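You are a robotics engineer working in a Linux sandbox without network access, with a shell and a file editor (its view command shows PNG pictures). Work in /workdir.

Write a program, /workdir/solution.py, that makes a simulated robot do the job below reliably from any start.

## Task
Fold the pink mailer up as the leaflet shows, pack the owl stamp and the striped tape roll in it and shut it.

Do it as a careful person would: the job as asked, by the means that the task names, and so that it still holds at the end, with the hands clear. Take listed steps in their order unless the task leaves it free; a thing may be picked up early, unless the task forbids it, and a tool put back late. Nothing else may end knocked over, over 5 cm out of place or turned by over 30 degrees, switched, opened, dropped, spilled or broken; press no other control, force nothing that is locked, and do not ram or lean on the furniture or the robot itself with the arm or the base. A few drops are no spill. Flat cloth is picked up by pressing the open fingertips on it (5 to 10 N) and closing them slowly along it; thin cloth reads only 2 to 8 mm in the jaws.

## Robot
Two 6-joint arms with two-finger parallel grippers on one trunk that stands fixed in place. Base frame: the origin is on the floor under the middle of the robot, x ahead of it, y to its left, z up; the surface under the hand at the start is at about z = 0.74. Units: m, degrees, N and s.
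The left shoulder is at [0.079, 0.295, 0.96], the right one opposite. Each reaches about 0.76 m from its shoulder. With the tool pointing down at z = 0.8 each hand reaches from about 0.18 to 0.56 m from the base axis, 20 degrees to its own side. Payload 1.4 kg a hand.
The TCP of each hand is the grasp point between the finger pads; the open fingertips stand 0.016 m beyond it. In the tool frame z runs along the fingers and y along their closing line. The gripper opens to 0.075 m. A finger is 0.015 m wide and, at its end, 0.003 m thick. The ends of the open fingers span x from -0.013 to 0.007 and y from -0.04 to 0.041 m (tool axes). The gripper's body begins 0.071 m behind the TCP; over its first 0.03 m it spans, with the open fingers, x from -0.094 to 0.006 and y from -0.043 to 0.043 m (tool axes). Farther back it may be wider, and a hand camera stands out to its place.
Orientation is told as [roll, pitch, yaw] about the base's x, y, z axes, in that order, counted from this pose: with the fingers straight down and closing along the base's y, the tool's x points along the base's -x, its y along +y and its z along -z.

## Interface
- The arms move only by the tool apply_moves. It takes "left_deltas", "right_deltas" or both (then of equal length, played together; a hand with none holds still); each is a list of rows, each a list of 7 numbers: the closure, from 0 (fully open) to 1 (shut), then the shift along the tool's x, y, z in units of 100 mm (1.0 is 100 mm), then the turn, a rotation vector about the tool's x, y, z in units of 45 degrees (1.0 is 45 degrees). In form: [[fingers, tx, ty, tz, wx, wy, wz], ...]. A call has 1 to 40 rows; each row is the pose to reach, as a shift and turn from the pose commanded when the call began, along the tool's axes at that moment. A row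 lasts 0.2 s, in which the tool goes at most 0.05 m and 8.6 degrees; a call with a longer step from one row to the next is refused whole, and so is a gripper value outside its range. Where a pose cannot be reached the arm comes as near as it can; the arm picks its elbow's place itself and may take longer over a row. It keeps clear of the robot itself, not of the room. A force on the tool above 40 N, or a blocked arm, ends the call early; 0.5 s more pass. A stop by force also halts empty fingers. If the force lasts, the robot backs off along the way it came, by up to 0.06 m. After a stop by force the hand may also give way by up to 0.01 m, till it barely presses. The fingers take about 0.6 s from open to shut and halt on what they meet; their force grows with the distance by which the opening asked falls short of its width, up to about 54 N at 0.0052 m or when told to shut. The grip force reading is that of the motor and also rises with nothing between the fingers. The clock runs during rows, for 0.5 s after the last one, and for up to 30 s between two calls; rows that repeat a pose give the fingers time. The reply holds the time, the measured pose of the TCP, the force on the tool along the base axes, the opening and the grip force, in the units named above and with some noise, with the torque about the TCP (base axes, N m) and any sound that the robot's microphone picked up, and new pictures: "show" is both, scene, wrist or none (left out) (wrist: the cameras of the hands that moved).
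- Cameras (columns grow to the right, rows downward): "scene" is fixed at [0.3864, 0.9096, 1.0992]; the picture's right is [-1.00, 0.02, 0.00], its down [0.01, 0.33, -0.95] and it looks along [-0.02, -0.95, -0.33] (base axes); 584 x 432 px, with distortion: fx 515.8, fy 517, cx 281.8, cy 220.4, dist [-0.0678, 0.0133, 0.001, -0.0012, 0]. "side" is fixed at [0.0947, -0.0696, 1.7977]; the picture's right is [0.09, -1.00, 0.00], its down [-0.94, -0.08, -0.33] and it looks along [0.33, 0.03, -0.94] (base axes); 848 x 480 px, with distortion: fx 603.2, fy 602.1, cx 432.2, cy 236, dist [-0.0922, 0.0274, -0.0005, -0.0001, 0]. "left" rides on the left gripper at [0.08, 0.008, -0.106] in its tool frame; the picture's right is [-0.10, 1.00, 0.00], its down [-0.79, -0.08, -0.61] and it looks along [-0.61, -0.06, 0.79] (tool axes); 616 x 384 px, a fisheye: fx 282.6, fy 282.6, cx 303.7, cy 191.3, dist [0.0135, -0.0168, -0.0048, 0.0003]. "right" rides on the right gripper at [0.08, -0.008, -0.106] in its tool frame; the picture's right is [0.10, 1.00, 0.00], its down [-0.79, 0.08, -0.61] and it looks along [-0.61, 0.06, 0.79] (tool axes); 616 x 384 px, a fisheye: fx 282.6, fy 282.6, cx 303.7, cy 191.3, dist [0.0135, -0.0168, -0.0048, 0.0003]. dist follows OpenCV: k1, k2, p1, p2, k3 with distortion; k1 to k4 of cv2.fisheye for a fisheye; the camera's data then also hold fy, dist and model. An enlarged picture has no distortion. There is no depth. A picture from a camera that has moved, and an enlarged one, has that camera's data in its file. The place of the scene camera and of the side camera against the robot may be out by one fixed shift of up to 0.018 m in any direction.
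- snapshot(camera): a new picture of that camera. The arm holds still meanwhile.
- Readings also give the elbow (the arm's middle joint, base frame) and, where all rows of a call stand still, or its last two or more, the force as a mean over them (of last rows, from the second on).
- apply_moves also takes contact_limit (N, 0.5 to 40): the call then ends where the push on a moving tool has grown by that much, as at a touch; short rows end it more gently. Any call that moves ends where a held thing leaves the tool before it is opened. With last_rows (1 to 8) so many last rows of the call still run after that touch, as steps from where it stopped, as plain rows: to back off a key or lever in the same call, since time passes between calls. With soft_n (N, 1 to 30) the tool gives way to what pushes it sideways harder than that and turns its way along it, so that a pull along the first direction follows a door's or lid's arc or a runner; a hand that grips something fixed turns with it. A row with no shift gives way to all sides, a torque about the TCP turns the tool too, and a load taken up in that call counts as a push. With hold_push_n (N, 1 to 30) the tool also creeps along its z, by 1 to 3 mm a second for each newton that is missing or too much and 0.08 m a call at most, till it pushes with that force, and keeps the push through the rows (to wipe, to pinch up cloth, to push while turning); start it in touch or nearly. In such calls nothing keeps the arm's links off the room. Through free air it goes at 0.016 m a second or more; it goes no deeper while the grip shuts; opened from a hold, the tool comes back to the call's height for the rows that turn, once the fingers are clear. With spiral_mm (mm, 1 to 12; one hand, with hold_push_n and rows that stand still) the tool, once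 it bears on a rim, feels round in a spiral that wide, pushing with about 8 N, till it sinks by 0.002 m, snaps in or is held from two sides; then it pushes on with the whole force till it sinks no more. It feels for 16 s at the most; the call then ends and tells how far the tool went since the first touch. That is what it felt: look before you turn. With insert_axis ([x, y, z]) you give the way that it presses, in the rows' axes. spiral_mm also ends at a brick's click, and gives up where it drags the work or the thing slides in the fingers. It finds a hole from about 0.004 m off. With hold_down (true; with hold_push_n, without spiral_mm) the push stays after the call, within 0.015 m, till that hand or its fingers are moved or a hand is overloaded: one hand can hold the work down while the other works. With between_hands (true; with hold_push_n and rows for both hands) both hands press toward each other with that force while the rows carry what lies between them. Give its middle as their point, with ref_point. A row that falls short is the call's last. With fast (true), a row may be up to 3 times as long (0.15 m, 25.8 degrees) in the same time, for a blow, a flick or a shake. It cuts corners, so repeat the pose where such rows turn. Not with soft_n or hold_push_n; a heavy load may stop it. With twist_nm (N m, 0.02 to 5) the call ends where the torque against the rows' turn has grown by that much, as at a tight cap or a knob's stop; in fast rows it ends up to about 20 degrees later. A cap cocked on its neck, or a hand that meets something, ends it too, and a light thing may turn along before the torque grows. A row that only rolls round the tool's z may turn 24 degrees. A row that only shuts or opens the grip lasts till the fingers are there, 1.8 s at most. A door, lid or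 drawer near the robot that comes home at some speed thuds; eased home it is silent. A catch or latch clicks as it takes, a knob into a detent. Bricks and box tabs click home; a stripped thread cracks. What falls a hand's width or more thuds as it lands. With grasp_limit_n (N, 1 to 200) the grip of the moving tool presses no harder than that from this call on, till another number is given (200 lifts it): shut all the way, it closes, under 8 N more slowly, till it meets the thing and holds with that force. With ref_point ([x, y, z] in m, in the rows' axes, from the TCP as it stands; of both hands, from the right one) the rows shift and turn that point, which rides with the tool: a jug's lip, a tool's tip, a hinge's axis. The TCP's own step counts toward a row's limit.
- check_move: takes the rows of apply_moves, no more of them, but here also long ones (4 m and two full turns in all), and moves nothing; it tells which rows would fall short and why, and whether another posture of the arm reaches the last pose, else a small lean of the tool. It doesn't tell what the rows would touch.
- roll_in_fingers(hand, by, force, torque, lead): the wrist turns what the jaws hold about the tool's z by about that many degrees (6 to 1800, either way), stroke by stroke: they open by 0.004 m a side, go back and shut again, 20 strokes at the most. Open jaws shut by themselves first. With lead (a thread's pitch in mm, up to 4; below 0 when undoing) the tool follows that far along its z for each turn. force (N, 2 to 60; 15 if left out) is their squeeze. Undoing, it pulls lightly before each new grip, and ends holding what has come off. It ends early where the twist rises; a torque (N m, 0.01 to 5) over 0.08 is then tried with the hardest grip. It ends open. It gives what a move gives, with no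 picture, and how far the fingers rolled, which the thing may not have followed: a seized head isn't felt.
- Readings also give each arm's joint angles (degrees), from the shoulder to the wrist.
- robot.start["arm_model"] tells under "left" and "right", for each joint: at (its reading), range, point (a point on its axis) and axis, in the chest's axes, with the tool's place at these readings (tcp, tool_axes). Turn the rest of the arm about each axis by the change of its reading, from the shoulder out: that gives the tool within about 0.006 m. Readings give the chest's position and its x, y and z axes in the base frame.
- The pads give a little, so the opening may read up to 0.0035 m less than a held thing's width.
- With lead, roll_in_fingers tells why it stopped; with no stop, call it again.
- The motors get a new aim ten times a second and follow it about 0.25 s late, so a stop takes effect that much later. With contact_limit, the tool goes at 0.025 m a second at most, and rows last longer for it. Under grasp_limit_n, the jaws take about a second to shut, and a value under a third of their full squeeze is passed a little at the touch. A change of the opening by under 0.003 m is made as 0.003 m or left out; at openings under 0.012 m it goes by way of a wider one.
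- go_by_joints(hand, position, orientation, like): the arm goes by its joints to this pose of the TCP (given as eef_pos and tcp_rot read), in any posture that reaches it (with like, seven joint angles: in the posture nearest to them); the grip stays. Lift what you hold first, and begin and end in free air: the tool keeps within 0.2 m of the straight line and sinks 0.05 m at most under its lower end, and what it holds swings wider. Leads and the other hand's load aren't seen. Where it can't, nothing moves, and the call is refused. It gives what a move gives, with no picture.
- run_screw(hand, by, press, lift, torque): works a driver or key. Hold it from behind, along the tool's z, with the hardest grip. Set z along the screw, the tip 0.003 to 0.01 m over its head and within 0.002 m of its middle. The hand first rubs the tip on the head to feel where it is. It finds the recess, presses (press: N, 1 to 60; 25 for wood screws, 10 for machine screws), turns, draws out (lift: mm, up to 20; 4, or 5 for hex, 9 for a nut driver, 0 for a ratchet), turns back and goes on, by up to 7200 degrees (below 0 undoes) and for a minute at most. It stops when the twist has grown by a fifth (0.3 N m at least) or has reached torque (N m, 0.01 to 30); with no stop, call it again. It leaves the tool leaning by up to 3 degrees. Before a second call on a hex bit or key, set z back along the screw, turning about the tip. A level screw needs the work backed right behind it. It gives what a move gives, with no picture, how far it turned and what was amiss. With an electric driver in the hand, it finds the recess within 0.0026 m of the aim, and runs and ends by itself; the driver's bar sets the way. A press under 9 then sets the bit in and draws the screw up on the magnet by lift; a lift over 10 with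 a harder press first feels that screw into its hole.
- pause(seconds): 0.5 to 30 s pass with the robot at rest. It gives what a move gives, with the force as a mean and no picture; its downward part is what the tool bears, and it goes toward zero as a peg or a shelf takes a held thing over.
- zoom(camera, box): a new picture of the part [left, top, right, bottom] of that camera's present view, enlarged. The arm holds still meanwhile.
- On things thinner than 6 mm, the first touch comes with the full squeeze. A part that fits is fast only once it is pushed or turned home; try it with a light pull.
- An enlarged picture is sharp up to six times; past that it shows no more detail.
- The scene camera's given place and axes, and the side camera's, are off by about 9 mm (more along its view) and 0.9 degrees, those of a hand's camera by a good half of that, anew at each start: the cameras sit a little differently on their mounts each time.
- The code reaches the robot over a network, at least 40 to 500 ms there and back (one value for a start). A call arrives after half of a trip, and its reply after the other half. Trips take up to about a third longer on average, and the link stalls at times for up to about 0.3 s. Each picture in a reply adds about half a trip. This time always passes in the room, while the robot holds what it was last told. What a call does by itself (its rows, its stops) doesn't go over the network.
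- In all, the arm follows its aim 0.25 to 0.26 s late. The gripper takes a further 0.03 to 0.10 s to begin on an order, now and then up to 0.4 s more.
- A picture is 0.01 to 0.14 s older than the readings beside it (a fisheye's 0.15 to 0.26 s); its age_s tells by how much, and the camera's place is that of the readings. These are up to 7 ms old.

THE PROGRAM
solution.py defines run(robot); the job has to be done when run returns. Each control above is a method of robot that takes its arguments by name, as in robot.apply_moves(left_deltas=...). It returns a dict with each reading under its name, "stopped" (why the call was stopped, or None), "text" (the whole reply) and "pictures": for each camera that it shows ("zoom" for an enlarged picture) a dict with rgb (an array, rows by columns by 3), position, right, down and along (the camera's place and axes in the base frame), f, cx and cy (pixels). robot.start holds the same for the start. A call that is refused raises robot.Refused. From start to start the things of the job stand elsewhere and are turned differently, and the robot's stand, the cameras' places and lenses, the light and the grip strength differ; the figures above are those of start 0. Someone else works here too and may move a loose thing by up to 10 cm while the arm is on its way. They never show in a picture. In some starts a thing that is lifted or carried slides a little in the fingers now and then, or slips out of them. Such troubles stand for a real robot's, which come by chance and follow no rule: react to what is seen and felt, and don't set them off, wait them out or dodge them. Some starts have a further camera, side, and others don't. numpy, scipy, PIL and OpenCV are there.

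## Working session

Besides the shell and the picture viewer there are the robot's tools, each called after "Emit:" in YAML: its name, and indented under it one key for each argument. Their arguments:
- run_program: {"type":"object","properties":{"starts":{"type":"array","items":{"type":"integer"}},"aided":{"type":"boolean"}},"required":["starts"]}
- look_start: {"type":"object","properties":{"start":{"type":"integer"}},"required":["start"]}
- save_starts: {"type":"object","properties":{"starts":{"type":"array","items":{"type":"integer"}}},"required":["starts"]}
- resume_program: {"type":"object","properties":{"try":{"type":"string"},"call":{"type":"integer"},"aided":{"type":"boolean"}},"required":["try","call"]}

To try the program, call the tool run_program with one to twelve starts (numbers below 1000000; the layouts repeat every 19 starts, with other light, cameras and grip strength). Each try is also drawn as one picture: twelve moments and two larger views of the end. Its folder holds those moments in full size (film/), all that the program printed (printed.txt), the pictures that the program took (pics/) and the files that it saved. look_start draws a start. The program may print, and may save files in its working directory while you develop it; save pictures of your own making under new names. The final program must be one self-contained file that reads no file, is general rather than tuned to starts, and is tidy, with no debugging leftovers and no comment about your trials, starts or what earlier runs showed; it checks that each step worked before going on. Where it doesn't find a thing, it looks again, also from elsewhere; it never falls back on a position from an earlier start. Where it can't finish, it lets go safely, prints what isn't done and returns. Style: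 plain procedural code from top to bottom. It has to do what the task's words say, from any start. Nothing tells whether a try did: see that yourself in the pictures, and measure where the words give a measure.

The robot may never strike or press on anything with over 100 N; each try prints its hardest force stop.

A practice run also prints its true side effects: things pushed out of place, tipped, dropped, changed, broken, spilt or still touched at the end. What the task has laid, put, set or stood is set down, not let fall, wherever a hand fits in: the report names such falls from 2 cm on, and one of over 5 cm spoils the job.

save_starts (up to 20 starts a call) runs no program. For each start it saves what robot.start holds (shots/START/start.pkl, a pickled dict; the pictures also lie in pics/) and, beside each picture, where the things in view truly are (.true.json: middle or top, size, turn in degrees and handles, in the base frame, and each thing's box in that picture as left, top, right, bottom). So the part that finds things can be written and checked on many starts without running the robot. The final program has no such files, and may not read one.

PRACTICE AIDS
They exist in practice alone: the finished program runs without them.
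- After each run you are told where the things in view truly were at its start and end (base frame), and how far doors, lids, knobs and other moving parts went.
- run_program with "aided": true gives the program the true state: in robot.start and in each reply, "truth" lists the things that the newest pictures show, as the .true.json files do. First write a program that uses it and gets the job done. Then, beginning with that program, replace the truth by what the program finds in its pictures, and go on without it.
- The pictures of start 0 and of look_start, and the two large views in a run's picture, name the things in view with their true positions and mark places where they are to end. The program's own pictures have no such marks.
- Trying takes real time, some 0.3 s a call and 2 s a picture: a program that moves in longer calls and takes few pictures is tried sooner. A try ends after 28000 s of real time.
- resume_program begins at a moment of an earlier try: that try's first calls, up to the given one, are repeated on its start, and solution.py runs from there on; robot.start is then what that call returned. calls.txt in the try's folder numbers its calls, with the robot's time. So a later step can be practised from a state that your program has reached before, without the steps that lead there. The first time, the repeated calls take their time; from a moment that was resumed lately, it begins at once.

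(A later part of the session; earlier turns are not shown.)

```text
truly, parts that move: pink mailer back wall turns from 90 (shut) to 0 (open) degrees: -0 at the start, -0.1 to 91.2 on the way, 91.1 at the end; pink mailer right inner wall turns from 90 (shut) to 0 (open) degrees: -0 at the start, -0.3 to 102.3 on the way, 84 at the end; pink mailer right wall top turns from 90 (shut) to 0 (open) degrees: -0 at the start, -0.3 to 99.4 on the way, 95.3 at the end; pink mailer right back ear turns from 90 (shut) to 0 (open) degrees: 0 at the start, 0 to 166.5 on the way, 89.5 at the end; pink mailer right outer wall turns from 90 (shut) to 0 (open) degrees: -0 at the start, -0.2 to 90.5 on the way, 89.6 at the end; pink mailer front wall turns from 90 (shut) to 0 (open) degrees: 0 at the start, 0 to 154.5 on the way, 90.4 at the end; pink mailer left back ear turns from 90 (shut) to 0 (open) degrees: 0 at the start, 0 to 166.8 on the way, 89.5 at the end; pink mailer lid turns from 90 (shut) to 0 (open) degrees: -0 at the start, -1.6 to 21.3 on the way, 20.9 at the end
Trying again to shut the lid: the right hand is held up
Trying again to shut the lid: the right hand is held up
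Trying again to shut the lid: the left hand is held up
Trying again to shut the lid: the left hand is held up
Trying again to shut the lid: the left hand is held up
END cpu213 ['fold the tuck flap'] troubles 5

start 81: the program ran to its end; ended at 1645 s after 869 calls; force stops 0; side effects: none; picture: runs/060_start81/film.png
truly, at the start (base frame, m): pink mailer middle [0.28, 0.142, 0.741], turned -58.0 degrees; owl stamp middle [0.267, -0.184, 0.753], turned -125.0 degrees; pink mailer inside top [0.283, 0.144, 0.743], turned -58.0 degrees; striped tape roll middle [0.331, -0.237, 0.753], turned 50.0 degrees; pink mailer back wall middle [0.35, 0.186, 0.741], turned to -0.0 degrees (shut 90.0, open 0.0); pink mailer right outer wall middle [0.343, 0.04, 0.741], turned to -0.0 degrees (shut 90.0, open 0.0); order tray middle [0.298, -0.21, 0.744], turned -130.0 degrees; pink mailer right back ear middle [0.406, 0.094, 0.741], turned to 0.0 degrees (shut 90.0, open 0.0); pink mailer front wall middle [0.21, 0.098, 0.741], turned to 0.0 degrees (shut 90.0, open 0.0); pink mailer right front ear middle [0.268, 0.007, 0.741], turned to -0.0 degrees (shut 90.0, open 0.0); pink mailer right wall top middle [0.362, 0.011, 0.741], turned to -0.0 degrees (shut 90.0, open 0.0); pink mailer right inner wall middle [0.38, -0.018, 0.741], turned to -0.0 degrees (shut 90.0, open 0.0); pink mailer lid middle [0.419, 0.229, 0.741], turned to -0.0 degrees (shut 90.0, open 0.0); pink mailer left outer wall middle [0.216, 0.243, 0.741], turned to -0.0 degrees (shut 90.0, open 0.0); pink mailer left back ear middle [0.291, 0.276, 0.741], turned to 0.0 degrees (shut 90.0, open 0.0); pink mailer right lid wing middle [0.472, 0.145, 0.741], turned to 0.0 degrees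 (shut 90.0, open 0.0)
truly, at the end (base frame, m): pink mailer middle [0.374, 0.153, 0.741], turned -128.0 degrees; owl stamp middle [0.353, 0.13, 0.752], turned -40.0 degrees; striped tape roll middle [0.389, 0.175, 0.752], turned 99.0 degrees; pink mailer left wall top middle [0.426, 0.22, 0.805], turned to 89.8 degrees (shut 90.0, open 0.0); pink mailer left front ear middle [0.403, 0.238, 0.772], turned to 89.5 degrees (shut 90.0, open 0.0); pink mailer left lid wing middle [0.423, 0.213, 0.779], turned to 89.1 degrees (shut 90.0, open 0.0); pink mailer left outer wall middle [0.428, 0.223, 0.773], turned to 89.6 degrees (shut 90.0, open 0.0); pink mailer left inner wall middle [0.424, 0.217, 0.774], turned to 89.5 degrees (shut 90.0, open 0.0); pink mailer lid middle [0.374, 0.153, 0.802], turned to 91.5 degrees (shut 90.0, open 0.0); pink mailer front wall middle [0.333, 0.185, 0.773], turned to 89.2 degrees (shut 90.0, open 0.0); pink mailer tuck flap middle [0.335, 0.183, 0.772], turned to 88.1 degrees (shut 90.0, open 0.0); order tray middle [0.299, -0.21, 0.744], turned -130.0 degrees
truly, parts that move: pink mailer back wall turns from 90 (shut) to 0 (open) degrees: -0 at the start, -0.1 to 91.2 on the way, 91.2 at the end; pink mailer right outer wall turns from 90 (shut) to 0 (open) degrees: -0 at the start, -0.2 to 90.5 on the way, 89.6 at the end; pink mailer right back ear turns from 90 (shut) to 0 (open) degrees: 0 at the start, 0 to 172 on the way, 89.5 at the end; pink mailer front wall turns from 90 (shut) to 0 (open) degrees: 0 at the start, 0 to 149.7 on the way, 89.2 at the end; pink mailer right front ear turns from 90 (shut) to 0 (open) degrees: -0 at the start, -39.3 to 172 on the way, 89.4 at the end; pink mailer right wall top turns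 from 90 (shut) to 0 (open) degrees: -0 at the start, -0.6 to 99.3 on the way, 83 at the end; pink mailer right inner wall turns from 90 (shut) to 0 (open) degrees: -0 at the start, -0 to 110.3 on the way, 96.3 at the end; pink mailer lid turns from 90 (shut) to 0 (open) degrees: -0 at the start, -1.5 to 91.5 on the way, 91.5 at the end
Trying again to shut the lid: the mailer is not where it was
END cpu192 ['shut the lid'] troubles 1

start 84: the program ran to its end; ended at 1117 s after 662 calls; force stops 2, the hardest at 40 N; side effects: mailer right back ear is still touched; mailer left inner is still touched; picture: runs/060_start84/film.png
truly, at the start (base frame, m): pink mailer middle [0.391, 0.113, 0.741], turned -68.0 degrees; owl stamp middle [0.464, -0.299, 0.753], turned -38.0 degrees; pink mailer inside top [0.395, 0.114, 0.743], turned -68.0 degrees; striped tape roll middle [0.519, -0.239, 0.753], turned 137.0 degrees; pink mailer front wall middle [0.314, 0.082, 0.741], turned to 0.0 degrees (shut 90.0, open 0.0); pink mailer right front ear middle [0.355, -0.017, 0.741], turned to -0.0 degrees (shut 90.0, open 0.0); pink mailer left front ear middle [0.276, 0.182, 0.741], turned to -0.0 degrees (shut 90.0, open 0.0); pink mailer right outer wall middle [0.435, 0.001, 0.741], turned to -0.0 degrees (shut 90.0, open 0.0); pink mailer left outer wall middle [0.347, 0.224, 0.741], turned to -0.0 degrees (shut 90.0, open 0.0); pink mailer back wall middle [0.468, 0.143, 0.741], turned to -0.0 degrees (shut 90.0, open 0.0); pink mailer right wall top middle [0.448, -0.031, 0.741], turned to -0.0 degrees (shut 90.0, open 0.0); pink mailer left wall top middle [0.334, 0.257, 0.741], turned to -0.0 degrees (shut 90.0, open 0.0); pink mailer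 right back ear middle [0.507, 0.043, 0.741], turned to 0.0 degrees (shut 90.0, open 0.0); pink mailer right inner wall middle [0.461, -0.063, 0.741], turned to -0.0 degrees (shut 90.0, open 0.0); pink mailer left back ear middle [0.427, 0.243, 0.741], turned to 0.0 degrees (shut 90.0, open 0.0); pink mailer left inner wall middle [0.322, 0.288, 0.741], turned to -0.0 degrees (shut 90.0, open 0.0)
truly, at the end (base frame, m): pink mailer middle [0.384, 0.067, 0.743], turned -102.0 degrees; owl stamp middle [0.464, -0.299, 0.753], turned -38.0 degrees; pink mailer inside top [0.388, 0.066, 0.745], turned -102.0 degrees; striped tape roll middle [0.519, -0.239, 0.753], turned 137.0 degrees; pink mailer right back ear middle [0.394, -0.028, 0.776], turned to 74.6 degrees (shut 90.0, open 0.0); pink mailer left inner wall middle [0.403, 0.166, 0.802], turned to 24.4 degrees (shut 90.0, open 0.0); pink mailer left wall top middle [0.409, 0.196, 0.789], turned to 92.4 degrees (shut 90.0, open 0.0); pink mailer right front ear middle [0.336, -0.007, 0.773], turned to 95.3 degrees (shut 90.0, open 0.0); pink mailer right outer wall middle [0.359, -0.05, 0.744], turned to 0.3 degrees (shut 90.0, open 0.0); pink mailer left front ear middle [0.371, 0.156, 0.773], turned to 91.3 degrees (shut 90.0, open 0.0); pink mailer left outer wall middle [0.406, 0.176, 0.765], turned to 43.1 degrees (shut 90.0, open 0.0); pink mailer left back ear middle [0.43, 0.144, 0.776], turned to 89.4 degrees (shut 90.0, open 0.0); pink mailer right wall top middle [0.352, -0.084, 0.744], turned to -0.2 degrees (shut 90.0, open 0.0); pink mailer left lid wing middle [0.457, 0.154, 0.858], turned to 0.1 degrees (shut 90.0, open 0.0); pink mailer right lid wing middle [0.416, -0.042, 0.858], turned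 to 0.1 degrees (shut 90.0, open 0.0); pink mailer right inner wall middle [0.345, -0.116, 0.752], turned to 15.9 degrees (shut 90.0, open 0.0)
truly, parts that move: pink mailer front wall turns from 90 (shut) to 0 (open) degrees: 0 at the start, 0 to 150.8 on the way, 87.6 at the end; pink mailer right front ear turns from 90 (shut) to 0 (open) degrees: -0 at the start, -43.9 to 172 on the way, 95.3 at the end; pink mailer left front ear turns from 90 (shut) to 0 (open) degrees: -0 at the start, -43.9 to 172 on the way, 91.3 at the end; pink mailer right outer wall turns from 90 (shut) to 0 (open) degrees: -0 at the start, -0.2 to 0.5 on the way, 0.3 at the end; pink mailer left outer wall turns from 90 (shut) to 0 (open) degrees: -0 at the start, -0.1 to 90.5 on the way, 43.1 at the end; pink mailer back wall turns from 90 (shut) to 0 (open) degrees: -0 at the start, -0.1 to 88.9 on the way, 87.8 at the end; pink mailer right wall top turns from 90 (shut) to 0 (open) degrees: -0 at the start, -0.2 to 2.8 on the way, -0.2 at the end; pink mailer left wall top turns from 90 (shut) to 0 (open) degrees: -0 at the start, -1.1 to 109.2 on the way, 92.4 at the end
Trying again to lock the sides: the left hand is held up
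Trying again to lock the sides: the left hand is held up
Trying again to lock the sides: the left hand is held up
Trying again to lock the sides: a move was cut short: stopped in row 2 (left hand): the force on the tool passed its limit at 40 N (the readings are from after the stop); the commanded pose is now the measured one
Trying again to lock the sides: a move was cut short: stopped in row 2 (left hand): the force on the tool passed its limit at 40 N (the readings are from after the stop); the commanded pose is now the measured one
END cpu128 ['fold the front ears in'] troubles 5

start 85: the program ran to its end; ended at 1868 s after 935 calls; force stops 0; side effects: none; picture: runs/060_start85/film.png
truly, at the start (base frame, m): pink mailer middle [0.307, 0.123, 0.741], turned -111.0 degrees; owl stamp middle [0.277, -0.211, 0.753], turned -101.0 degrees; pink mailer inside top [0.311, 0.121, 0.743], turned -111.0 degrees; striped tape roll middle [0.356, -0.234, 0.753], turned 74.0 degrees; pink mailer back wall middle [0.384, 0.092, 0.741], turned to -0.0 degrees (shut 90.0, open 0.0); pink mailer front wall middle [0.23, 0.153, 0.741], turned to 0.0 degrees (shut 90.0, open 0.0); order tray middle [0.316, -0.222, 0.744], turned -106.0 degrees; pink mailer right inner wall middle [0.238, -0.053, 0.741], turned to -0.0 degrees (shut 90.0, open 0.0); pink mailer left outer wall middle [0.351, 0.234, 0.741], turned to -0.0 degrees (shut 90.0, open 0.0); pink mailer left back ear middle [0.422, 0.193, 0.741], turned to 0.0 degrees (shut 90.0, open 0.0); pink mailer right wall top middle [0.25, -0.022, 0.741], turned to -0.0 degrees (shut 90.0, open 0.0); pink mailer left front ear middle [0.27, 0.252, 0.741], turned to -0.0 degrees (shut 90.0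, open 0.0); pink mailer right back ear middle [0.344, -0.007, 0.741], turned to 0.0 degrees (shut 90.0, open 0.0); pink mailer right outer wall middle [0.263, 0.011, 0.741], turned to -0.0 degrees (shut 90.0, open 0.0); pink mailer right front ear middle [0.192, 0.052, 0.741], turned to -0.0 degrees (shut 90.0, open 0.0); pink mailer left wall top middle [0.363, 0.267, 0.741], turned to -0.0 degrees (shut 90.0, open 0.0)
truly, at the end (base frame, m): pink mailer middle [0.357, 0.132, 0.741], turned -81.0 degrees; owl stamp middle [0.361, 0.104, 0.752], turned 10.0 degrees; striped tape roll middle [0.35, 0.155, 0.752], turned 145.0 degrees; pink mailer left wall top middle [0.343, 0.216, 0.805], turned to 89.3 degrees (shut 90.0, open 0.0); pink mailer left outer wall middle [0.342, 0.219, 0.773], turned to 89.6 degrees (shut 90.0, open 0.0); pink mailer left lid wing middle [0.346, 0.207, 0.779], turned to 92.6 degrees (shut 90.0, open 0.0); pink mailer left inner wall middle [0.344, 0.212, 0.774], turned to 90.0 degrees (shut 90.0, open 0.0); pink mailer left front ear middle [0.314, 0.211, 0.772], turned to 89.4 degrees (shut 90.0, open 0.0); pink mailer left back ear middle [0.371, 0.22, 0.771], turned to 89.5 degrees (shut 90.0, open 0.0); order tray middle [0.316, -0.222, 0.744], turned -106.0 degrees; pink mailer lid middle [0.357, 0.132, 0.802], turned to 91.5 degrees (shut 90.0, open 0.0)
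truly, parts that move: pink mailer back wall turns from 90 (shut) to 0 (open) degrees: -0 at the start, -0.1 to 91.2 on the way, 91.2 at the end; pink mailer front wall turns from 90 (shut) to 0 (open) degrees: 0 at the start, 0 to 148.4 on the way, 89.2 at the end; pink mailer right inner wall turns from 90 (shut) to 0 (open) degrees: -0 at the start, -0 to 110.9 on the way, 95.1 at the end; pink mailer left outer wall turns from 90 (shut) to 0 (open) degrees: -0 at the start, -0.2 to 90.4 on the way, 89.6 at the end; pink mailer left back ear turns from 90 (shut) to 0 (open) degrees: 0 at the start, 0 to 165.8 on the way, 89.5 at the end; pink mailer right wall top turns from 90 (shut) to 0 (open) degrees: -0 at the start, -0.5 to 99.1 on the way, 84.2 at the end; pink mailer left front ear turns from 90 (shut) to 0 (open) degrees: -0 at the start, -33.9 to 172 on the way, 89.4 at the end; pink mailer right back ear turns from 90 (shut) to 0 (open) degrees: 0 at the start, 0 to 168.5 on the way, 89.5 at the end
Trying again to shut the lid: the left hand is held up
END cpu274 ['shut the lid'] troubles 1

start 86: the program ran to its end; ended at 1414 s after 772 calls; force stops 0; side effects: none; picture: runs/060_start86/film.png
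truly, at the start (base frame, m): pink mailer middle [0.347, 0.149, 0.741], turned -29.0 degrees; owl stamp middle [0.498, -0.149, 0.753], turned 78.0 degrees; pink mailer inside top [0.349, 0.153, 0.743], turned -29.0 degrees; striped tape roll middle [0.419, -0.125, 0.753], turned -107.0 degrees; order tray middle [0.46, -0.138, 0.744], turned 73.0 degrees; pink mailer left outer wall middle [0.242, 0.208, 0.741], turned to -0.0 degrees (shut 90.0, open 0.0); pink mailer right front ear middle [0.4, 0.025, 0.741], turned to -0.0 degrees (shut 90.0, open 0.0); pink mailer left wall top middle [0.212, 0.225, 0.741], turned to -0.0 degrees (shut 90.0, open 0.0); pink mailer left back ear middle [0.293, 0.273, 0.741], turned to 0.0 degrees (shut 90.0, open 0.0); pink mailer left front ear middle [0.213, 0.131, 0.741], turned to -0.0 degrees (shut 90.0, open 0.0); pink mailer back wall middle [0.388, 0.221, 0.741], turned to -0.0 degrees (shut 90.0, open 0.0); pink mailer front wall middle [0.306, 0.077, 0.741], turned to 0.0 degrees (shut 90.0, open 0.0); pink mailer left inner wall middle [0.182, 0.242, 0.741], turned to -0.0 degrees (shut 90.0, open 0.0); pink mailer left lid wing middle [0.34, 0.341, 0.741], turned to 0.0 degrees (shut 90.0, open 0.0); pink mailer lid middle [0.428, 0.292, 0.741], turned to -0.0 degrees (shut 90.0, open 0.0); pink mailer right outer wall middle [0.451, 0.09, 0.741], turned to -0.0 degrees (shut 90.0, open 0.0)
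truly, at the end (base frame, m): pink mailer middle [0.385, 0.089, 0.741], turned -121.0 degrees; owl stamp middle [0.498, -0.149, 0.753], turned 78.0 degrees; pink mailer inside top [0.388, 0.087, 0.743], turned -121.0 degrees; striped tape roll middle [0.419, -0.125, 0.753], turned -107.0 degrees; pink mailer left front ear middle [0.401, 0.172, 0.771], turned to 103.0 degrees (shut 90.0, open 0.0); pink mailer left inner wall middle [0.481, 0.25, 0.75], turned to 16.5 degrees (shut 90.0, open 0.0)
truly, parts that move: pink mailer left outer wall turns from 90 (shut) to 0 (open) degrees: -0 at the start, -0.2 to 0.3 on the way, 0.1 at the end; pink mailer right front ear turns from 90 (shut) to 0 (open) degrees: -0 at the start, -59.2 to 172 on the way, 92.2 at the end; pink mailer left wall top turns from 90 (shut) to 0 (open) degrees: -0 at the start, -0.8 to 2.6 on the way, -0.5 at the end; pink mailer left back ear turns from 90 (shut) to 0 (open) degrees: 0 at the start, 0 to 165.5 on the way, 85.4 at the end; pink mailer left front ear turns from 90 (shut) to 0 (open) degrees: -0 at the start, -61.6 to 172 on the way, 103 at the end; pink mailer back wall turns from 90 (shut) to 0 (open) degrees: -0 at the start, -0.2 to 86.2 on the way, 40.1 at the end; pink mailer front wall turns from 90 (shut) to 0 (open) degrees: 0 at the start, 0 to 155.9 on the way, 91.4 at the end; pink mailer left inner wall turns from 90 (shut) to 0 (open) degrees: -0 at the start, -0 to 43.7 on the way, 16.5 at the end
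Stopped: could not fold the front ears in. Still to do: fold the front ears in, lock the sides, pack the stamp and the tape, fold the lid wings, fold the tuck flap, shut the lid.
END cpu232 ['fold the front ears in'] troubles 0

start 88: the program ran to its end; ended at 1478 s after 796 calls; force stops 2, the hardest at 40 N; side effects: none; picture: runs/060_start88/film.png
truly, at the start (base frame, m): pink mailer middle [0.329, 0.221, 0.741], turned -109.0 degrees; owl stamp middle [0.546, -0.062, 0.753], turned 155.0 degrees; pink mailer inside top [0.333, 0.22, 0.743], turned -109.0 degrees; striped tape roll middle [0.505, -0.133, 0.753], turned -30.0 degrees; pink mailer front wall middle [0.251, 0.249, 0.741], turned to 0.0 degrees (shut 90.0, open 0.0); pink mailer left front ear middle [0.288, 0.35, 0.741], turned to -0.0 degrees (shut 90.0, open 0.0); pink mailer right inner wall middle [0.267, 0.043, 0.741], turned to -0.0 degrees (shut 90.0, open 0.0); pink mailer left outer wall middle [0.369, 0.335, 0.741], turned to -0.0 degrees (shut 90.0, open 0.0); pink mailer back wall middle [0.408, 0.194, 0.741], turned to -0.0 degrees (shut 90.0, open 0.0); pink mailer right wall top middle [0.278, 0.075, 0.741], turned to -0.0 degrees (shut 90.0, open 0.0); pink mailer left wall top middle [0.381, 0.367, 0.741], turned to -0.0 degrees (shut 90.0, open 0.0); pink mailer right front ear middle [0.217, 0.147, 0.741], turned to -0.0 degrees (shut 90.0, open 0.0); pink mailer left back ear middle [0.442, 0.296, 0.741], turned to 0.0 degrees (shut 90.0, open 0.0); pink mailer right back ear middle [0.37, 0.093, 0.741], turned to 0.0 degrees (shut 90.0, open 0.0); pink mailer right outer wall middle [0.289, 0.108, 0.741], turned to -0.0 degrees (shut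 90.0, open 0.0); pink mailer right lid wing middle [0.451, 0.072, 0.741], turned to 0.0 degrees (shut 90.0, open 0.0)
truly, at the end (base frame, m): pink mailer middle [0.374, 0.12, 0.741], turned -70.0 degrees; owl stamp middle [0.392, 0.082, 0.752], turned -161.0 degrees; pink mailer inside top [0.378, 0.121, 0.743], turned -70.0 degrees; striped tape roll middle [0.368, 0.143, 0.752], turned 37.0 degrees; pink mailer left wall top middle [0.345, 0.2, 0.805], turned to 90.4 degrees (shut 90.0, open 0.0); pink mailer left outer wall middle [0.344, 0.203, 0.773], turned to 89.6 degrees (shut 90.0, open 0.0); pink mailer left lid wing middle [0.35, 0.192, 0.779], turned to 92.8 degrees (shut 90.0, open 0.0); pink mailer left back ear middle [0.372, 0.21, 0.771], turned to 89.5 degrees (shut 90.0, open 0.0); pink mailer left inner wall middle [0.346, 0.197, 0.774], turned to 89.0 degrees (shut 90.0, open 0.0); pink mailer left front ear middle [0.318, 0.19, 0.772], turned to 89.4 degrees (shut 90.0, open 0.0)
truly, parts that move: pink mailer front wall turns from 90 (shut) to 0 (open) degrees: 0 at the start, 0 to 145.7 on the way, 89.2 at the end; pink mailer left front ear turns from 90 (shut) to 0 (open) degrees: -0 at the start, -25.9 to 172 on the way, 89.4 at the end; pink mailer right inner wall turns from 90 (shut) to 0 (open) degrees: -0 at the start, -0 to 101.1 on the way, 87.4 at the end; pink mailer left outer wall turns from 90 (shut) to 0 (open) degrees: -0 at the start, -0.2 to 90.4 on the way, 89.6 at the end; pink mailer back wall turns from 90 (shut) to 0 (open) degrees: -0 at the start, -0.1 to 91.2 on the way, 91.2 at the end; pink mailer right wall top turns from 90 (shut) to 0 (open) degrees: -0 at the start, -0.8 to 99.3 on the way, 91.9 at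 the end; pink mailer left wall top turns from 90 (shut) to 0 (open) degrees: -0 at the start, -0.6 to 99.2 on the way, 90.4 at the end; pink mailer right front ear turns from 90 (shut) to 0 (open) degrees: -0 at the start, -25.9 to 172 on the way, 89.5 at the end
Trying again to pack the stamp and the tape: a move was cut short: stopped in row 1 (right hand): the force on the tool passed its limit at 40 N (the readings are from after the stop); the commanded pose is now the measured one
END cpu176 ['shut the lid'] troubles 1

start 89: the program ran to its end; ended at 1187 s after 655 calls; force stops 0; side effects: none; picture: runs/060_start89/film.png
truly, at the start (base frame, m): pink mailer middle [0.291, 0.224, 0.741], turned -147.0 degrees; owl stamp middle [0.365, -0.19, 0.753], turned -43.0 degrees; pink mailer inside top [0.293, 0.221, 0.743], turned -147.0 degrees; striped tape roll middle [0.426, -0.135, 0.753], turned 132.0 degrees; pink mailer right lid wing middle [0.297, 0.032, 0.741], turned to 0.0 degrees (shut 90.0, open 0.0); pink mailer right back ear middle [0.246, 0.097, 0.741], turned to 0.0 degrees (shut 90.0, open 0.0); pink mailer tuck flap middle [0.424, 0.022, 0.741], turned to -0.0 degrees (shut 90.0, open 0.0); order tray middle [0.395, -0.163, 0.744], turned -48.0 degrees; pink mailer back wall middle [0.337, 0.155, 0.741], turned to -0.0 degrees (shut 90.0, open 0.0); pink mailer lid middle [0.381, 0.087, 0.741], turned to -0.0 degrees (shut 90.0, open 0.0); pink mailer right outer wall middle [0.191, 0.159, 0.741], turned to -0.0 degrees (shut 90.0, open 0.0); pink mailer front wall middle [0.246, 0.294, 0.741], turned to 0.0 degrees (shut 90.0, open 0.0); pink mailer right wall top middle [0.162, 0.14, 0.741], turned to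 -0.0 degrees (shut 90.0, open 0.0); pink mailer right front ear middle [0.156, 0.234, 0.741], turned to -0.0 degrees (shut 90.0, open 0.0); pink mailer right inner wall middle [0.133, 0.121, 0.741], turned to -0.0 degrees (shut 90.0, open 0.0); pink mailer left back ear middle [0.426, 0.215, 0.741], turned to 0.0 degrees (shut 90.0, open 0.0)
truly, at the end (base frame, m): pink mailer middle [0.411, 0.173, 0.741], turned -68.0 degrees; owl stamp middle [0.365, -0.19, 0.753], turned -43.0 degrees; pink mailer inside top [0.415, 0.174, 0.743], turned -68.0 degrees; striped tape roll middle [0.426, -0.135, 0.753], turned 132.0 degrees; pink mailer left lid wing middle [0.5, 0.317, 0.815], turned to 0.1 degrees (shut 90.0, open 0.0); pink mailer left inner wall middle [0.34, 0.346, 0.75], turned to 15.6 degrees (shut 90.0, open 0.0); pink mailer left back ear middle [0.434, 0.274, 0.778], turned to 90.2 degrees (shut 90.0, open 0.0); pink mailer left front ear middle [0.351, 0.239, 0.773], turned to 91.8 degrees (shut 90.0, open 0.0); pink mailer left wall top middle [0.352, 0.316, 0.742], turned to -0.3 degrees (shut 90.0, open 0.0); pink mailer left outer wall middle [0.366, 0.284, 0.742], turned to 0.3 degrees (shut 90.0, open 0.0); pink mailer tuck flap middle [0.593, 0.247, 0.865], turned to -0.0 degrees (shut 90.0, open 0.0); pink mailer lid middle [0.538, 0.225, 0.815], turned to -0.1 degrees (shut 90.0, open 0.0); pink mailer front wall middle [0.362, 0.152, 0.773], turned to 87.2 degrees (shut 90.0, open 0.0)
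truly, parts that move: pink mailer right lid wing turns from 90 (shut) to 0 (open) degrees: 0 at the start, 0 to 0.2 on the way, 0.1 at the end; pink mailer right back ear turns from 90 (shut) to 0 (open) degrees: 0 at the start, 0 to 172 on the way, 76 at the end; pink mailer tuck flap turns from 90 (shut) to 0 (open) degrees: -0 at the start, -0 to -0 on the way, -0 at the end; pink mailer back wall turns from 90 (shut) to 0 (open) degrees: -0 at the start, -0.1 to 86.1 on the way, 40.6 at the end; pink mailer lid turns from 90 (shut) to 0 (open) degrees: -0 at the start, -0.1 to 0.2 on the way, -0.1 at the end; pink mailer right outer wall turns from 90 (shut) to 0 (open) degrees: -0 at the start, -0.2 to 0.3 on the way, 0.1 at the end; pink mailer front wall turns from 90 (shut) to 0 (open) degrees: 0 at the start, 0 to 154.3 on the way, 87.2 at the end; pink mailer right wall top turns from 90 (shut) to 0 (open) degrees: -0 at the start, -0.8 to 2.7 on the way, -0.5 at the end
Stopped: could not fold the front ears in. Still to do: fold the front ears in, lock the sides, pack the stamp and the tape, fold the lid wings, fold the tuck flap, shut the lid.
END cpu95 ['fold the front ears in'] troubles 0

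start 91: the program ran to its end; ended at 1288 s after 765 calls; force stops 0; side effects: mailer right inner is still touched; mailer left side is still touched; mailer left inner is still touched; picture: runs/060_start91/film.png
truly, at the start (base frame, m): pink mailer middle [0.494, 0.221, 0.741], turned -68.0 degrees; owl stamp middle [0.476, -0.126, 0.753], turned -59.0 degrees; pink mailer inside top [0.498, 0.223, 0.743], turned -68.0 degrees; striped tape roll middle [0.55, -0.089, 0.753], turned 116.0 degrees; order tray middle [0.512, -0.108, 0.744], turned -64.0 degrees; pink mailer right front ear middle [0.46, 0.091, 0.741], turned to -0.0 degrees (shut 90.0, open 0.0); pink mailer left inner wall middle [0.422, 0.396, 0.741], turned to -0.0 degrees (shut 90.0, open 0.0); pink mailer right inner wall middle [0.566, 0.047, 0.741], turned to -0.0 degrees (shut 90.0, open 0.0); pink mailer right wall top middle [0.553, 0.078, 0.741], turned to -0.0 degrees (shut 90.0, open 0.0); pink mailer left wall top middle [0.435, 0.365, 0.741], turned to -0.0 degrees (shut 90.0, open 0.0); pink mailer left front ear middle [0.377, 0.29, 0.741], turned to -0.0 degrees (shut 90.0, open 0.0); pink mailer right outer wall middle [0.54, 0.111, 0.741], turned to -0.0 degrees (shut 90.0, open 0.0); pink mailer front wall middle [0.417, 0.19, 0.741], turned to 0.0 degrees (shut 90.0, open 0.0); pink mailer left outer wall middle [0.448, 0.332, 0.741], turned to -0.0 degrees (shut 90.0, open 0.0); pink mailer left back ear middle [0.528, 0.352, 0.741], turned to 0.0 degrees (shut 90.0, open 0.0); pink mailer right back ear middle [0.61, 0.153, 0.741], turned to 0.0 degrees (shut 90.0, open 0.0)
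truly, at the end (base frame, m): pink mailer middle [0.461, 0.201, 0.741], turned -84.0 degrees; owl stamp middle [0.476, -0.126, 0.753], turned -59.0 degrees; pink mailer inside top [0.465, 0.201, 0.743], turned -84.0 degrees; striped tape roll middle [0.55, -0.089, 0.753], turned 116.0 degrees; pink mailer right inner wall middle [0.472, 0.102, 0.799], turned to 19.9 degrees (shut 90.0, open 0.0); pink mailer left front ear middle [0.423, 0.282, 0.771], turned to 89.5 degrees (shut 90.0, open 0.0); pink mailer left wall top middle [0.452, 0.285, 0.804], turned to 90.0 degrees (shut 90.0, open 0.0); pink mailer left inner wall middle [0.452, 0.282, 0.774], turned to 90.4 degrees (shut 90.0, open 0.0); pink mailer left outer wall middle [0.451, 0.288, 0.773], turned to 90.0 degrees (shut 90.0, open 0.0); pink mailer right wall top middle [0.475, 0.071, 0.788], turned to 97.5 degrees (shut 90.0, open 0.0); pink mailer right back ear middle [0.5, 0.122, 0.772], turned to 95.2 degrees (shut 90.0, open 0.0); pink mailer right front ear middle [0.441, 0.115, 0.771], turned to 95.9 degrees (shut 90.0, open 0.0); pink mailer right outer wall middle [0.473, 0.09, 0.764], turned to 44.2 degrees (shut 90.0, open 0.0); pink mailer left back ear middle [0.482, 0.288, 0.772], turned to 89.5 degrees (shut 90.0, open 0.0); pink mailer right lid wing middle [0.527, 0.107, 0.854], turned to 0.1 degrees (shut 90.0, open 0.0); pink mailer front wall middle [0.41, 0.195, 0.773], turned to 90.6 degrees (shut 90.0, open 0.0)
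truly, parts that move: pink mailer right front ear turns from 90 (shut) to 0 (open) degrees: -0 at the start, -29.3 to 172 on the way, 95.9 at the end; pink mailer left inner wall turns from 90 (shut) to 0 (open) degrees: -0 at the start, -0 to 105.9 on the way, 90.4 at the end; pink mailer right inner wall turns from 90 (shut) to 0 (open) degrees: -0 at the start, -0 to 47.8 on the way, 19.9 at the end; pink mailer right wall top turns from 90 (shut) to 0 (open) degrees: -0 at the start, -0.7 to 98.3 on the way, 97.5 at the end; pink mailer left wall top turns from 90 (shut) to 0 (open) degrees: -0 at the start, -0.4 to 98.7 on the way, 90 at the end; pink mailer left front ear turns from 90 (shut) to 0 (open) degrees: -0 at the start, -29.3 to 172 on the way, 89.5 at the end; pink mailer right outer wall turns from 90 (shut) to 0 (open) degrees: -0 at the start, -0.2 to 90.5 on the way, 44.2 at the end; pink mailer front wall turns from 90 (shut) to 0 (open) degrees: 0 at the start, 0 to 147.4 on the way, 90.6 at the end
Trying again to lock the sides: the right hand is held up
Trying again to lock the sides: the right hand is held up
Trying again to lock the sides: the right hand is held up
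Trying again to lock the sides: the right hand is held up
Trying again to lock the sides: the right hand is held up
END cpu157 ['lock the sides'] troubles 5

start 93: the program ran to its end; ended at 1257 s after 669 calls; force stops 0; side effects: mailer left back ear is still touched; mailer right inner is still touched; picture: runs/060_start93/film.png
truly, at the start (base frame, m): pink mailer middle [0.25, 0.225, 0.741], turned -73.0 degrees; owl stamp middle [0.287, -0.067, 0.753], turned -93.0 degrees; pink mailer inside top [0.253, 0.226, 0.743], turned -73.0 degrees; striped tape roll middle [0.368, -0.078, 0.753], turned 82.0 degrees; pink mailer left back ear middle [0.295, 0.352, 0.741], turned to 0.0 degrees (shut 90.0, open 0.0); pink mailer left lid wing middle [0.376, 0.369, 0.741], turned to 0.0 degrees (shut 90.0, open 0.0); pink mailer back wall middle [0.329, 0.25, 0.741], turned to -0.0 degrees (shut 90.0, open 0.0); pink mailer left outer wall middle [0.214, 0.339, 0.741], turned to -0.0 degrees (shut 90.0, open 0.0); pink mailer lid middle [0.407, 0.274, 0.741], turned to -0.0 degrees (shut 90.0, open 0.0); pink mailer left wall top middle [0.203, 0.373, 0.741], turned to -0.0 degrees (shut 90.0, open 0.0); pink mailer left inner wall middle [0.193, 0.405, 0.741], turned to -0.0 degrees (shut 90.0, open 0.0); pink mailer tuck flap middle [0.481, 0.297, 0.741], turned to -0.0 degrees (shut 90.0, open 0.0); pink mailer left front ear middle [0.14, 0.303, 0.741], turned to -0.0 degrees (shut 90.0, open 0.0); pink mailer right lid wing middle [0.436, 0.179, 0.741], turned to 0.0 degrees (shut 90.0, open 0.0); pink mailer right back ear middle [0.36, 0.147, 0.741], turned to 0.0 degrees (shut 90.0, open 0.0); pink mailer front wall middle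 [0.171, 0.2, 0.741], turned to 0.0 degrees (shut 90.0, open 0.0)
truly, at the end (base frame, m): pink mailer middle [0.419, 0.136, 0.741], turned -57.0 degrees; owl stamp middle [0.287, -0.067, 0.753], turned -93.0 degrees; pink mailer inside top [0.422, 0.138, 0.743], turned -57.0 degrees; striped tape roll middle [0.368, -0.078, 0.753], turned 82.0 degrees; pink mailer left back ear middle [0.398, 0.225, 0.772], turned to 87.6 degrees (shut 90.0, open 0.0); pink mailer right inner wall middle [0.482, 0.037, 0.792], turned to 117.5 degrees (shut 90.0, open 0.0); pink mailer right front ear middle [0.441, 0.046, 0.772], turned to 82.6 degrees (shut 90.0, open 0.0); pink mailer left front ear middle [0.349, 0.191, 0.772], turned to 92.6 degrees (shut 90.0, open 0.0); pink mailer right wall top middle [0.496, 0.015, 0.779], turned to 7.6 degrees (shut 90.0, open 0.0); pink mailer right outer wall middle [0.481, 0.039, 0.759], turned to 33.6 degrees (shut 90.0, open 0.0); pink mailer left outer wall middle [0.354, 0.237, 0.742], turned to 0.1 degrees (shut 90.0, open 0.0); pink mailer right back ear middle [0.488, 0.084, 0.772], turned to 99.4 degrees (shut 90.0, open 0.0); pink mailer left lid wing middle [0.412, 0.251, 0.854], turned to 0.3 degrees (shut 90.0, open 0.0); pink mailer right lid wing middle [0.52, 0.082, 0.854], turned to 0.2 degrees (shut 90.0, open 0.0); pink mailer left wall top middle [0.336, 0.267, 0.742], turned to -0.4 degrees (shut 90.0, open 0.0); pink mailer back wall middle [0.463, 0.164, 0.773], turned to 87.8 degrees (shut 90.0, open 0.0)
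truly, parts that move: pink mailer left back ear turns from 90 (shut) to 0 (open) degrees: 0 at the start, 0 to 160.9 on the way, 87.6 at the end; pink mailer left lid wing turns from 90 (shut) to 0 (open) degrees: 0 at the start, 0 to 0.5 on the way, 0.3 at the end; pink mailer back wall turns from 90 (shut) to 0 (open) degrees: -0 at the start, -0.4 to 87.8 on the way, 87.8 at the end; pink mailer left outer wall turns from 90 (shut) to 0 (open) degrees: -0 at the start, -0.1 to 0.3 on the way, 0.1 at the end; pink mailer lid turns from 90 (shut) to 0 (open) degrees: -0 at the start, -0.2 to 0.6 on the way, -0.2 at the end; pink mailer left wall top turns from 90 (shut) to 0 (open) degrees: -0 at the start, -0.6 to 2.4 on the way, -0.4 at the end; pink mailer left inner wall turns from 90 (shut) to 0 (open) degrees: -0 at the start, -0.1 to 44.2 on the way, 16.7 at the end; pink mailer tuck flap turns from 90 (shut) to 0 (open) degrees: -0 at the start, -0 to -0 on the way, -0 at the end
Trying again to lock the sides: the right hand is held up
Trying again to lock the sides: the right hand is held up
Trying again to lock the sides: the right hand is held up
Trying again to lock the sides: the right hand is held up
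Trying again to lock the sides: the right hand is held up
END cpu148 ['fold the front ears in'] troubles 5

start 94: the program ran to its end; ended at 1343 s after 675 calls; force stops 0; side effects: mailer left side is still touched; mailer left inner is still touched; mailer right inner is still touched; picture: runs/060_start94/film.png
truly, at the start (base frame, m): pink mailer middle [0.471, 0.235, 0.741], turned -57.0 degrees; owl stamp middle [0.473, -0.136, 0.753], turned -156.0 degrees; pink mailer inside top [0.475, 0.238, 0.743], turned -57.0 degrees; striped tape roll middle [0.5, -0.213, 0.753], turned 19.0 degrees; order tray middle [0.486, -0.174, 0.744], turned -161.0 degrees; pink mailer left inner wall middle [0.368, 0.393, 0.741], turned to -0.0 degrees (shut 90.0, open 0.0); pink mailer left wall top middle [0.386, 0.365, 0.741], turned to -0.0 degrees (shut 90.0, open 0.0); pink mailer right front ear middle [0.462, 0.101, 0.741], turned to -0.0 degrees (shut 90.0, open 0.0); pink mailer left outer wall middle [0.405, 0.336, 0.741], turned to -0.0 degrees (shut 90.0, open 0.0); pink mailer left front ear middle [0.344, 0.28, 0.741], turned to -0.0 degrees (shut 90.0, open 0.0); pink mailer left back ear middle [0.48, 0.37, 0.741], turned to 0.0 degrees (shut 90.0, open 0.0); pink mailer front wall middle [0.402, 0.19, 0.741], turned to 0.0 degrees (shut 90.0, open 0.0); pink mailer right inner wall middle [0.575, 0.078, 0.741], turned to -0.0 degrees (shut 90.0, open 0.0); pink mailer right wall top middle [0.556, 0.106, 0.741], turned to -0.0 degrees (shut 90.0, open 0.0); pink mailer right outer wall middle [0.537, 0.135, 0.741], turned to -0.0 degrees (shut 90.0, open 0.0); pink mailer left lid wing middle [0.554, 0.409, 0.741], turned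 to 0.0 degrees (shut 90.0, open 0.0)
truly, at the end (base frame, m): pink mailer middle [0.429, 0.147, 0.742], turned -90.0 degrees; owl stamp middle [0.473, -0.136, 0.753], turned -156.0 degrees; pink mailer inside top [0.433, 0.147, 0.743], turned -90.0 degrees; striped tape roll middle [0.5, -0.213, 0.753], turned 19.0 degrees; pink mailer left front ear middle [0.4, 0.232, 0.772], turned to 89.4 degrees (shut 90.0, open 0.0); pink mailer left wall top middle [0.43, 0.232, 0.804], turned to 90.4 degrees (shut 90.0, open 0.0); pink mailer right front ear middle [0.399, 0.061, 0.773], turned to 88.5 degrees (shut 90.0, open 0.0); pink mailer left inner wall middle [0.43, 0.229, 0.774], turned to 90.1 degrees (shut 90.0, open 0.0); pink mailer left outer wall middle [0.43, 0.235, 0.773], turned to 89.6 degrees (shut 90.0, open 0.0); pink mailer right inner wall middle [0.429, -0.006, 0.792], turned to 78.8 degrees (shut 90.0, open 0.0); pink mailer right back ear middle [0.459, 0.061, 0.773], turned to 89.6 degrees (shut 90.0, open 0.0); pink mailer right outer wall middle [0.429, 0.028, 0.751], turned to 16.0 degrees (shut 90.0, open 0.0); pink mailer left back ear middle [0.459, 0.232, 0.772], turned to 89.4 degrees (shut 90.0, open 0.0); pink mailer right wall top middle [0.429, -0.006, 0.761], turned to 0.4 degrees (shut 90.0, open 0.0); pink mailer right lid wing middle [0.483, 0.047, 0.855], turned to 0.1 degrees (shut 90.0, open 0.0); pink mailer front wall middle [0.377, 0.147, 0.773], turned to 88.6 degrees (shut 90.0, open 0.0)
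truly, parts that move: pink mailer left inner wall turns from 90 (shut) to 0 (open) degrees: -0 at the start, -0.1 to 108.8 on the way, 90.1 at the end; pink mailer left wall top turns from 90 (shut) to 0 (open) degrees: -0 at the start, -0.8 to 98.8 on the way, 90.4 at the end; pink mailer right front ear turns from 90 (shut) to 0 (open) degrees: -0 at the start, -22.5 to 172 on the way, 88.5 at the end; pink mailer left outer wall turns from 90 (shut) to 0 (open) degrees: -0 at the start, -0.2 to 90.6 on the way, 89.6 at the end; pink mailer left front ear turns from 90 (shut) to 0 (open) degrees: -0 at the start, -22.5 to 172 on the way, 89.4 at the end; pink mailer left back ear turns from 90 (shut) to 0 (open) degrees: 0 at the start, 0 to 163.1 on the way, 89.4 at the end; pink mailer front wall turns from 90 (shut) to 0 (open) degrees: 0 at the start, 0 to 144.5 on the way, 88.6 at the end; pink mailer right inner wall turns from 90 (shut) to 0 (open) degrees: -0 at the start, -0 to 154.8 on the way, 78.8 at the end
Trying again to lock the sides: the side has sprung open
Trying again to lock the sides: the right hand is held up
Trying again to lock the sides: the right hand is held up
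Trying again to lock the sides: the right hand is held up
Trying again to lock the sides: the right hand is held up
END cpu138 ['lock the sides'] troubles 5
```

```bash
cd /workdir/dev; cat > tr.sh <<'EOF'
#!/bin/bash
# tr.sh RUN [nth trouble] [lines]: the lines before a trouble
f=/workdir/runs/$1/log.txt; n=$(grep -n "^Trying" $f | sed -n "${2:-1}p" | cut -d: -f1); head -$n $f | grep -v "MSG.*left the tool" | tail -${3:-14} | sed -E 's/ +/ /g; s/ t[0-9]+ / /; s/ box [0-9-]+,[0-9-]+,[0-9-]+,0//; s/ o0.0 g[0-9]+//' | cut -c1-${W:-140}
EOF
chmod +x tr.sh; for s in 76 84 91 93; do echo == $s; ./tr.sh 060_start$s 1 17; done
```

```text
== 76
592 t [109 -14 94] r[106 -12.8 97.8] F[-1.1 0.4 -1.4] box 412,222,-63,1 row=62.5 rwt=8.3 riw=34.1
593 t [98 -14 89] r[95.7 -13.2 94.4] F[-1.5 1.2 -2.8] o2.2 g0 box 412,222,-63,1 row=71.1 rwt=7.5 riw=32.2
594 t [87 -14 81] r[85.4 -13.2 79.7] F[-0.9 0.3 -1.9] o15.5 g0 rbe=89 row=84.8 rwt=5.2 riw=26
595 t [81 -14 82] r[77 -16.8 77.5] F[-2 -0.1 -2.6] o19.8 g0 rfe=90 rbe=90.1 row=90.4 rwt=6.2 riw=24.5
596 t [73 -14 81] r[72.2 -17.4 75.5] F[-3 -0.3 -4.5] o28.4 g0 rwt=14 riw=36.9
597 t [69 -14 77] r[72.3 -17.4 73.3] F[-2.3 -0.6 -5.4] o32.8 g0 rwt=16.8 riw=39.7
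598 t [67 -14 72] r[72.1 -17.8 71.5] F[-2 0.3 -6.8] o35.6 g0 rwt=21.7
599 t [65 -14 67] r[68.4 -18.2 67.1] F[-2 0.1 -7.1] o27.7 g0 rwt=43.2 riw=38.3
600 t [65 -14 62] r[63.3 -19.7 60.4] F[-0.9 -0.2 -6] o27.7 g1 rwt=71 riw=34.4
601 t [67 -14 57] r[60.3 -21.4 51.6] F[0.3 -0.9 -3.5] o24.8 g1 rwt=91.8
602 t [69 -14 52] r[63.9 -21.5 49.4] F[0.2 -1 -2.2] o22.0 g2 box 411,222,-63,1 row=88.8 rwt=97.9 riw=36
603 t [65 -14 58] r[61.5 -23.3 50] F[1.3 -1.8 -0.3] o29.2 g0 box 411,222,-63,1 fw=88.8 rfe=89.3 rbe=89.3 row=87.9 rwt=94.1 riw=32.3
604 t [64 -14 66] r[64.1 -26.1 57.7] F[0.7 -1 0.2] o32.4 g0 box 411,222,-63,1 row=82 rwt=83.3 riw=29.3
605 t [49 -14 68] r[55 -24.1 63.6] F[-0 0.4 -0.5] o47.5 g0 box 411,222,-63,1 row=79.9 rwt=76.5 riw=26.8
606 t [35 -14 72] r[38.9 -8.7 79.7] F[-0.4 0.6 -0.9] o63.7 g0 box 411,222,-63,1 row=73.4 rwt=68.4 riw=23.9
607 t [33 -14 56] r[35.2 -7.5 70.3] F[-1.2 1.7 -4.3] o60.8 g1 fw=88 row=76.5 rwt=73.1
Trying again to lock the sides: the right hand is held up
== 84
455 t [-132 -14 101] l[-132.9 -12.3 101] F[0.4 -0.6 0.9] low=46.5
456 t [-120 -14 99] l[-119.6 -12.8 100.6] F[0.8 -0.2 -0.3] low=54.7 lwt=9 liw=33.6
457 t [-109 -14 94] l[-108.9 -13.6 96.5] F[1.5 0.6 -1.8] low=62.7 lwt=8.1 liw=32.6
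458 t [-98 -14 89] l[-96.5 -12.2 90.6] F[1.1 0.3 -2] o1.9 g0 low=74.3 lwt=6.5 liw=28.8
459 t [-88 -14 81] l[-86.1 -13.8 81.8] F[1.1 0.3 -2.2] o14.6 g0 low=86.2 lwt=4.6 liw=23.4
460 t [-81 -14 82] l[-79.3 -16.9 79.5] F[2.1 -0.2 -2.5] o19.5 g0 low=90.4 lwt=7.1
461 t [-73 -14 81] l[-74.5 -18.1 77.8] F[3.5 -0.2 -4.6] o29.1 g0 lbe=91.4 lwt=15.7 liw=34.7 rbe=77.4
462 t [-69 -14 77] l[-72 -18.7 75.7] F[3 0.1 -6] o32.9 g0 lwt=25.9 liw=36.5
463 t [-67 -14 72] l[-71.2 -18.6 72.8] F[2.9 1.2 -8.5] o36.0 g0 lwt=38.4 liw=35.7
464 t [-65 -14 67] l[-66.7 -19.3 66.4] F[1.9 0.1 -7] o28.5 g0 lwt=70.8 liw=33 rbe=77.9
465 t [-65 -14 62] l[-61.9 -24.4 58.9] F[-0.1 -0.7 -4.1] o26.4 g3 lfe=90.6 lbe=89.6 low=85.1 lwt=81 liw=41.4
467 t [-67 -14 57] l[-63.2 -22.7 56.9] F[-0.2 -0.6 -3.7] o26.0 g2 lfe=89.4 lbe=89 low=86.5 lwt=87.2 liw=36.8
468 t [-69 -14 52] l[-63.9 -23 54] F[-0.1 0.3 -4.1] o21.1 g2 low=87.9 lwt=89.6 liw=47.9
469 t [-65 -14 58] l[-61.8 -23.9 54.5] F[-1.6 -1.5 -0.1] o28.5 g1 low=87.4 liw=40.2
470 t [-64 -14 66] l[-62 -31.1 59.7] F[-1.6 -0.9 1.8] o31.3 g0 low=84.3 lwt=82.7 liw=35.3
471 t [-49 -14 68] l[-54.4 -30.8 60.7] F[-0.1 0.5 0.1] o47.1 g0 lbe=88.5 low=83.2 lwt=80.6 liw=32.7
Trying again to lock the sides: the left hand is held up
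== 91
537 t [88 0 81] r[86.5 -1.2 80.9] F[-1.4 0.4 -1.8] o14.6 g0 rbe=88.9 row=85.6 rwt=4.6 riw=28.6
538 t [81 0 82] r[81.7 -4.6 75.9] F[-3 0.6 -2.6] o21.2 g0 rbe=90.1 row=90.4 rwt=7.5 riw=27.2
539 t [73 0 81] r[78.7 -5.3 74.9] F[-4.9 1.2 -5] o26.8 g0 rwt=11.4 riw=30.3
540 t [69 0 77] r[78 -5.4 74.3] F[-4.9 1.7 -6.6] o31.4 g0 low=90.1 rbe=90.6 rwt=14.4 riw=33.8
541 t [67 0 72] r[77.9 -5.5 71.8] F[-4.6 2.3 -8.1] o34.2 g0 rwt=20.5 riw=35.2
542 t [65 0 67] r[76 -5.2 69.4] F[-6.1 3 -9.1] o28.4 g0 rwt=41 riw=32.9
543 t [65 0 62] r[63.7 -6.6 60.8] F[-2.8 0.9 -5.7] o28.6 g0 rwt=78.1 riw=36.2
544 t [67 0 57] r[59.2 -9.6 56.3] F[-0.7 0.3 -4.1] o25.6 g1 rwt=81.8 riw=41.1
545 t [69 0 52] r[62 -8.4 53] F[-0.6 0.4 -2.8] o21.6 g2 row=89.9 rwt=96.1
546 t [65 0 58] r[59.1 -9.3 53.6] F[0.6 -0.2 -2.1] o28.6 g0 rfe=90 rbe=90 row=87.6 rwt=91 riw=37.1
547 t [64 0 66] r[59.4 -7.8 60.3] F[1.3 -1.1 0.2] o31.6 g0 rfe=89 rbe=89.3 row=83.9 rwt=82 riw=35.5
548 t [49 0 68] r[52.6 -6.9 67.9] F[-0.1 0 -0.4] o47.6 g0 row=79.8 rwt=72.4 riw=31.1
549 t [35 0 72] r[35.7 -0.1 78.6] F[-0.8 1 -0.9] o63.6 g0 row=77.8 rwt=65.4 riw=28.4
550 t [33 0 56] r[32.3 -0.1 57.3] F[0.2 0.4 -1] o60.6 g0 row=81.2 rwt=78.4 riw=33
551 t [36 0 40] r[32.6 0.5 49.1] F[-0.1 1.3 -2.7] o54.8 g0 row=85.2 riw=38.6
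552 t [42 0 30] r[34.9 2.6 48.5] F[-0.2 2.1 -4.9] o48.8 g0 rfe=89.8 rbe=89.8 row=90.2 riw=35.9
Trying again to lock the sides: the right hand is held up
== 93
455 t [132 -14 101] r[130.4 -15 102] F[-0.7 -0.2 0.5] lbe=88.8 row=41.3 rwt=11.1 riw=44.5
456 t [120 -14 99] r[118.8 -14.5 101.3] F[-0.9 0.4 -0.4] row=43.9 rwt=12.4 riw=50.7
457 t [109 -14 94] r[107.8 -12.3 98.5] F[-1 0.7 -1.2] row=48.1 riw=56.8
458 t [98 -14 89] r[96.1 -13.6 91.2] F[-0.9 0.3 -1.5] o1.9 g0 row=58.7 riw=59.5
459 t [88 -14 81] r[85.1 -13.6 87.5] F[-1.2 1 -3.2] o14.7 g0 row=63.6 riw=67.5
460 t [81 -14 82] r[72 -14.7 82.7] F[-2 0.3 -4.1] o20.6 g0 row=70.3 rwt=11.8 riw=76
461 t [73 -14 81] r[61.6 -15 80.5] F[-2.5 0.4 -6.5] o27.5 g0 row=72 rwt=12.9 riw=96.4
462 t [69 -14 77] r[62.4 -14.7 79] F[-2.3 1.1 -8.7] o33.4 g0 rfe=86.2 rbe=93.1 row=68.2 riw=104.6
463 t [67 -14 72] r[72.7 -13.9 73.9] F[-3.5 2.5 -11] o36.3 g0 rfe=84.3 row=56.5 rwt=10.5 riw=107.8
464 t [65 -14 67] r[93.3 -13.8 60.7] F[-6.7 2.6 -11.1] o28.0 g1 rfe=81.6 row=40.7 riw=111.8
465 t [65 -14 62] r[93.6 -14.3 60.3] F[-7 2.7 -10.9] o28.0 g2
466 t [67 -14 57] r[94.9 -14.2 60] F[-6.8 3.2 -11.4] o25.3 g1
467 t [69 -14 52] r[93.7 -13.1 59.9] F[-6.2 4.1 -12.3] o22.1 g0 rfe=86.1 row=41.7
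468 t [65 -14 58] r[90.5 -12.8 61] F[-5.5 4 -12.4] o28.2 g0 rfe=90.2 row=42.6 rwt=9.5 riw=112.7
469 t [64 -14 66] r[88.3 -12 62.4] F[-4.7 2.6 -9.1] o30.9 g0 bw=87.7 rfe=96.2 rbe=95.4 row=43.8
470 t [49 -14 68] r[78.7 -10.4 64.8] F[-4.6 2.6 -7.6] o47.4 g1 rfe=98.3 rbe=97.8 row=45.3 rwt=8.4 riw=113.2
Trying again to lock the sides: the right hand is held up
```

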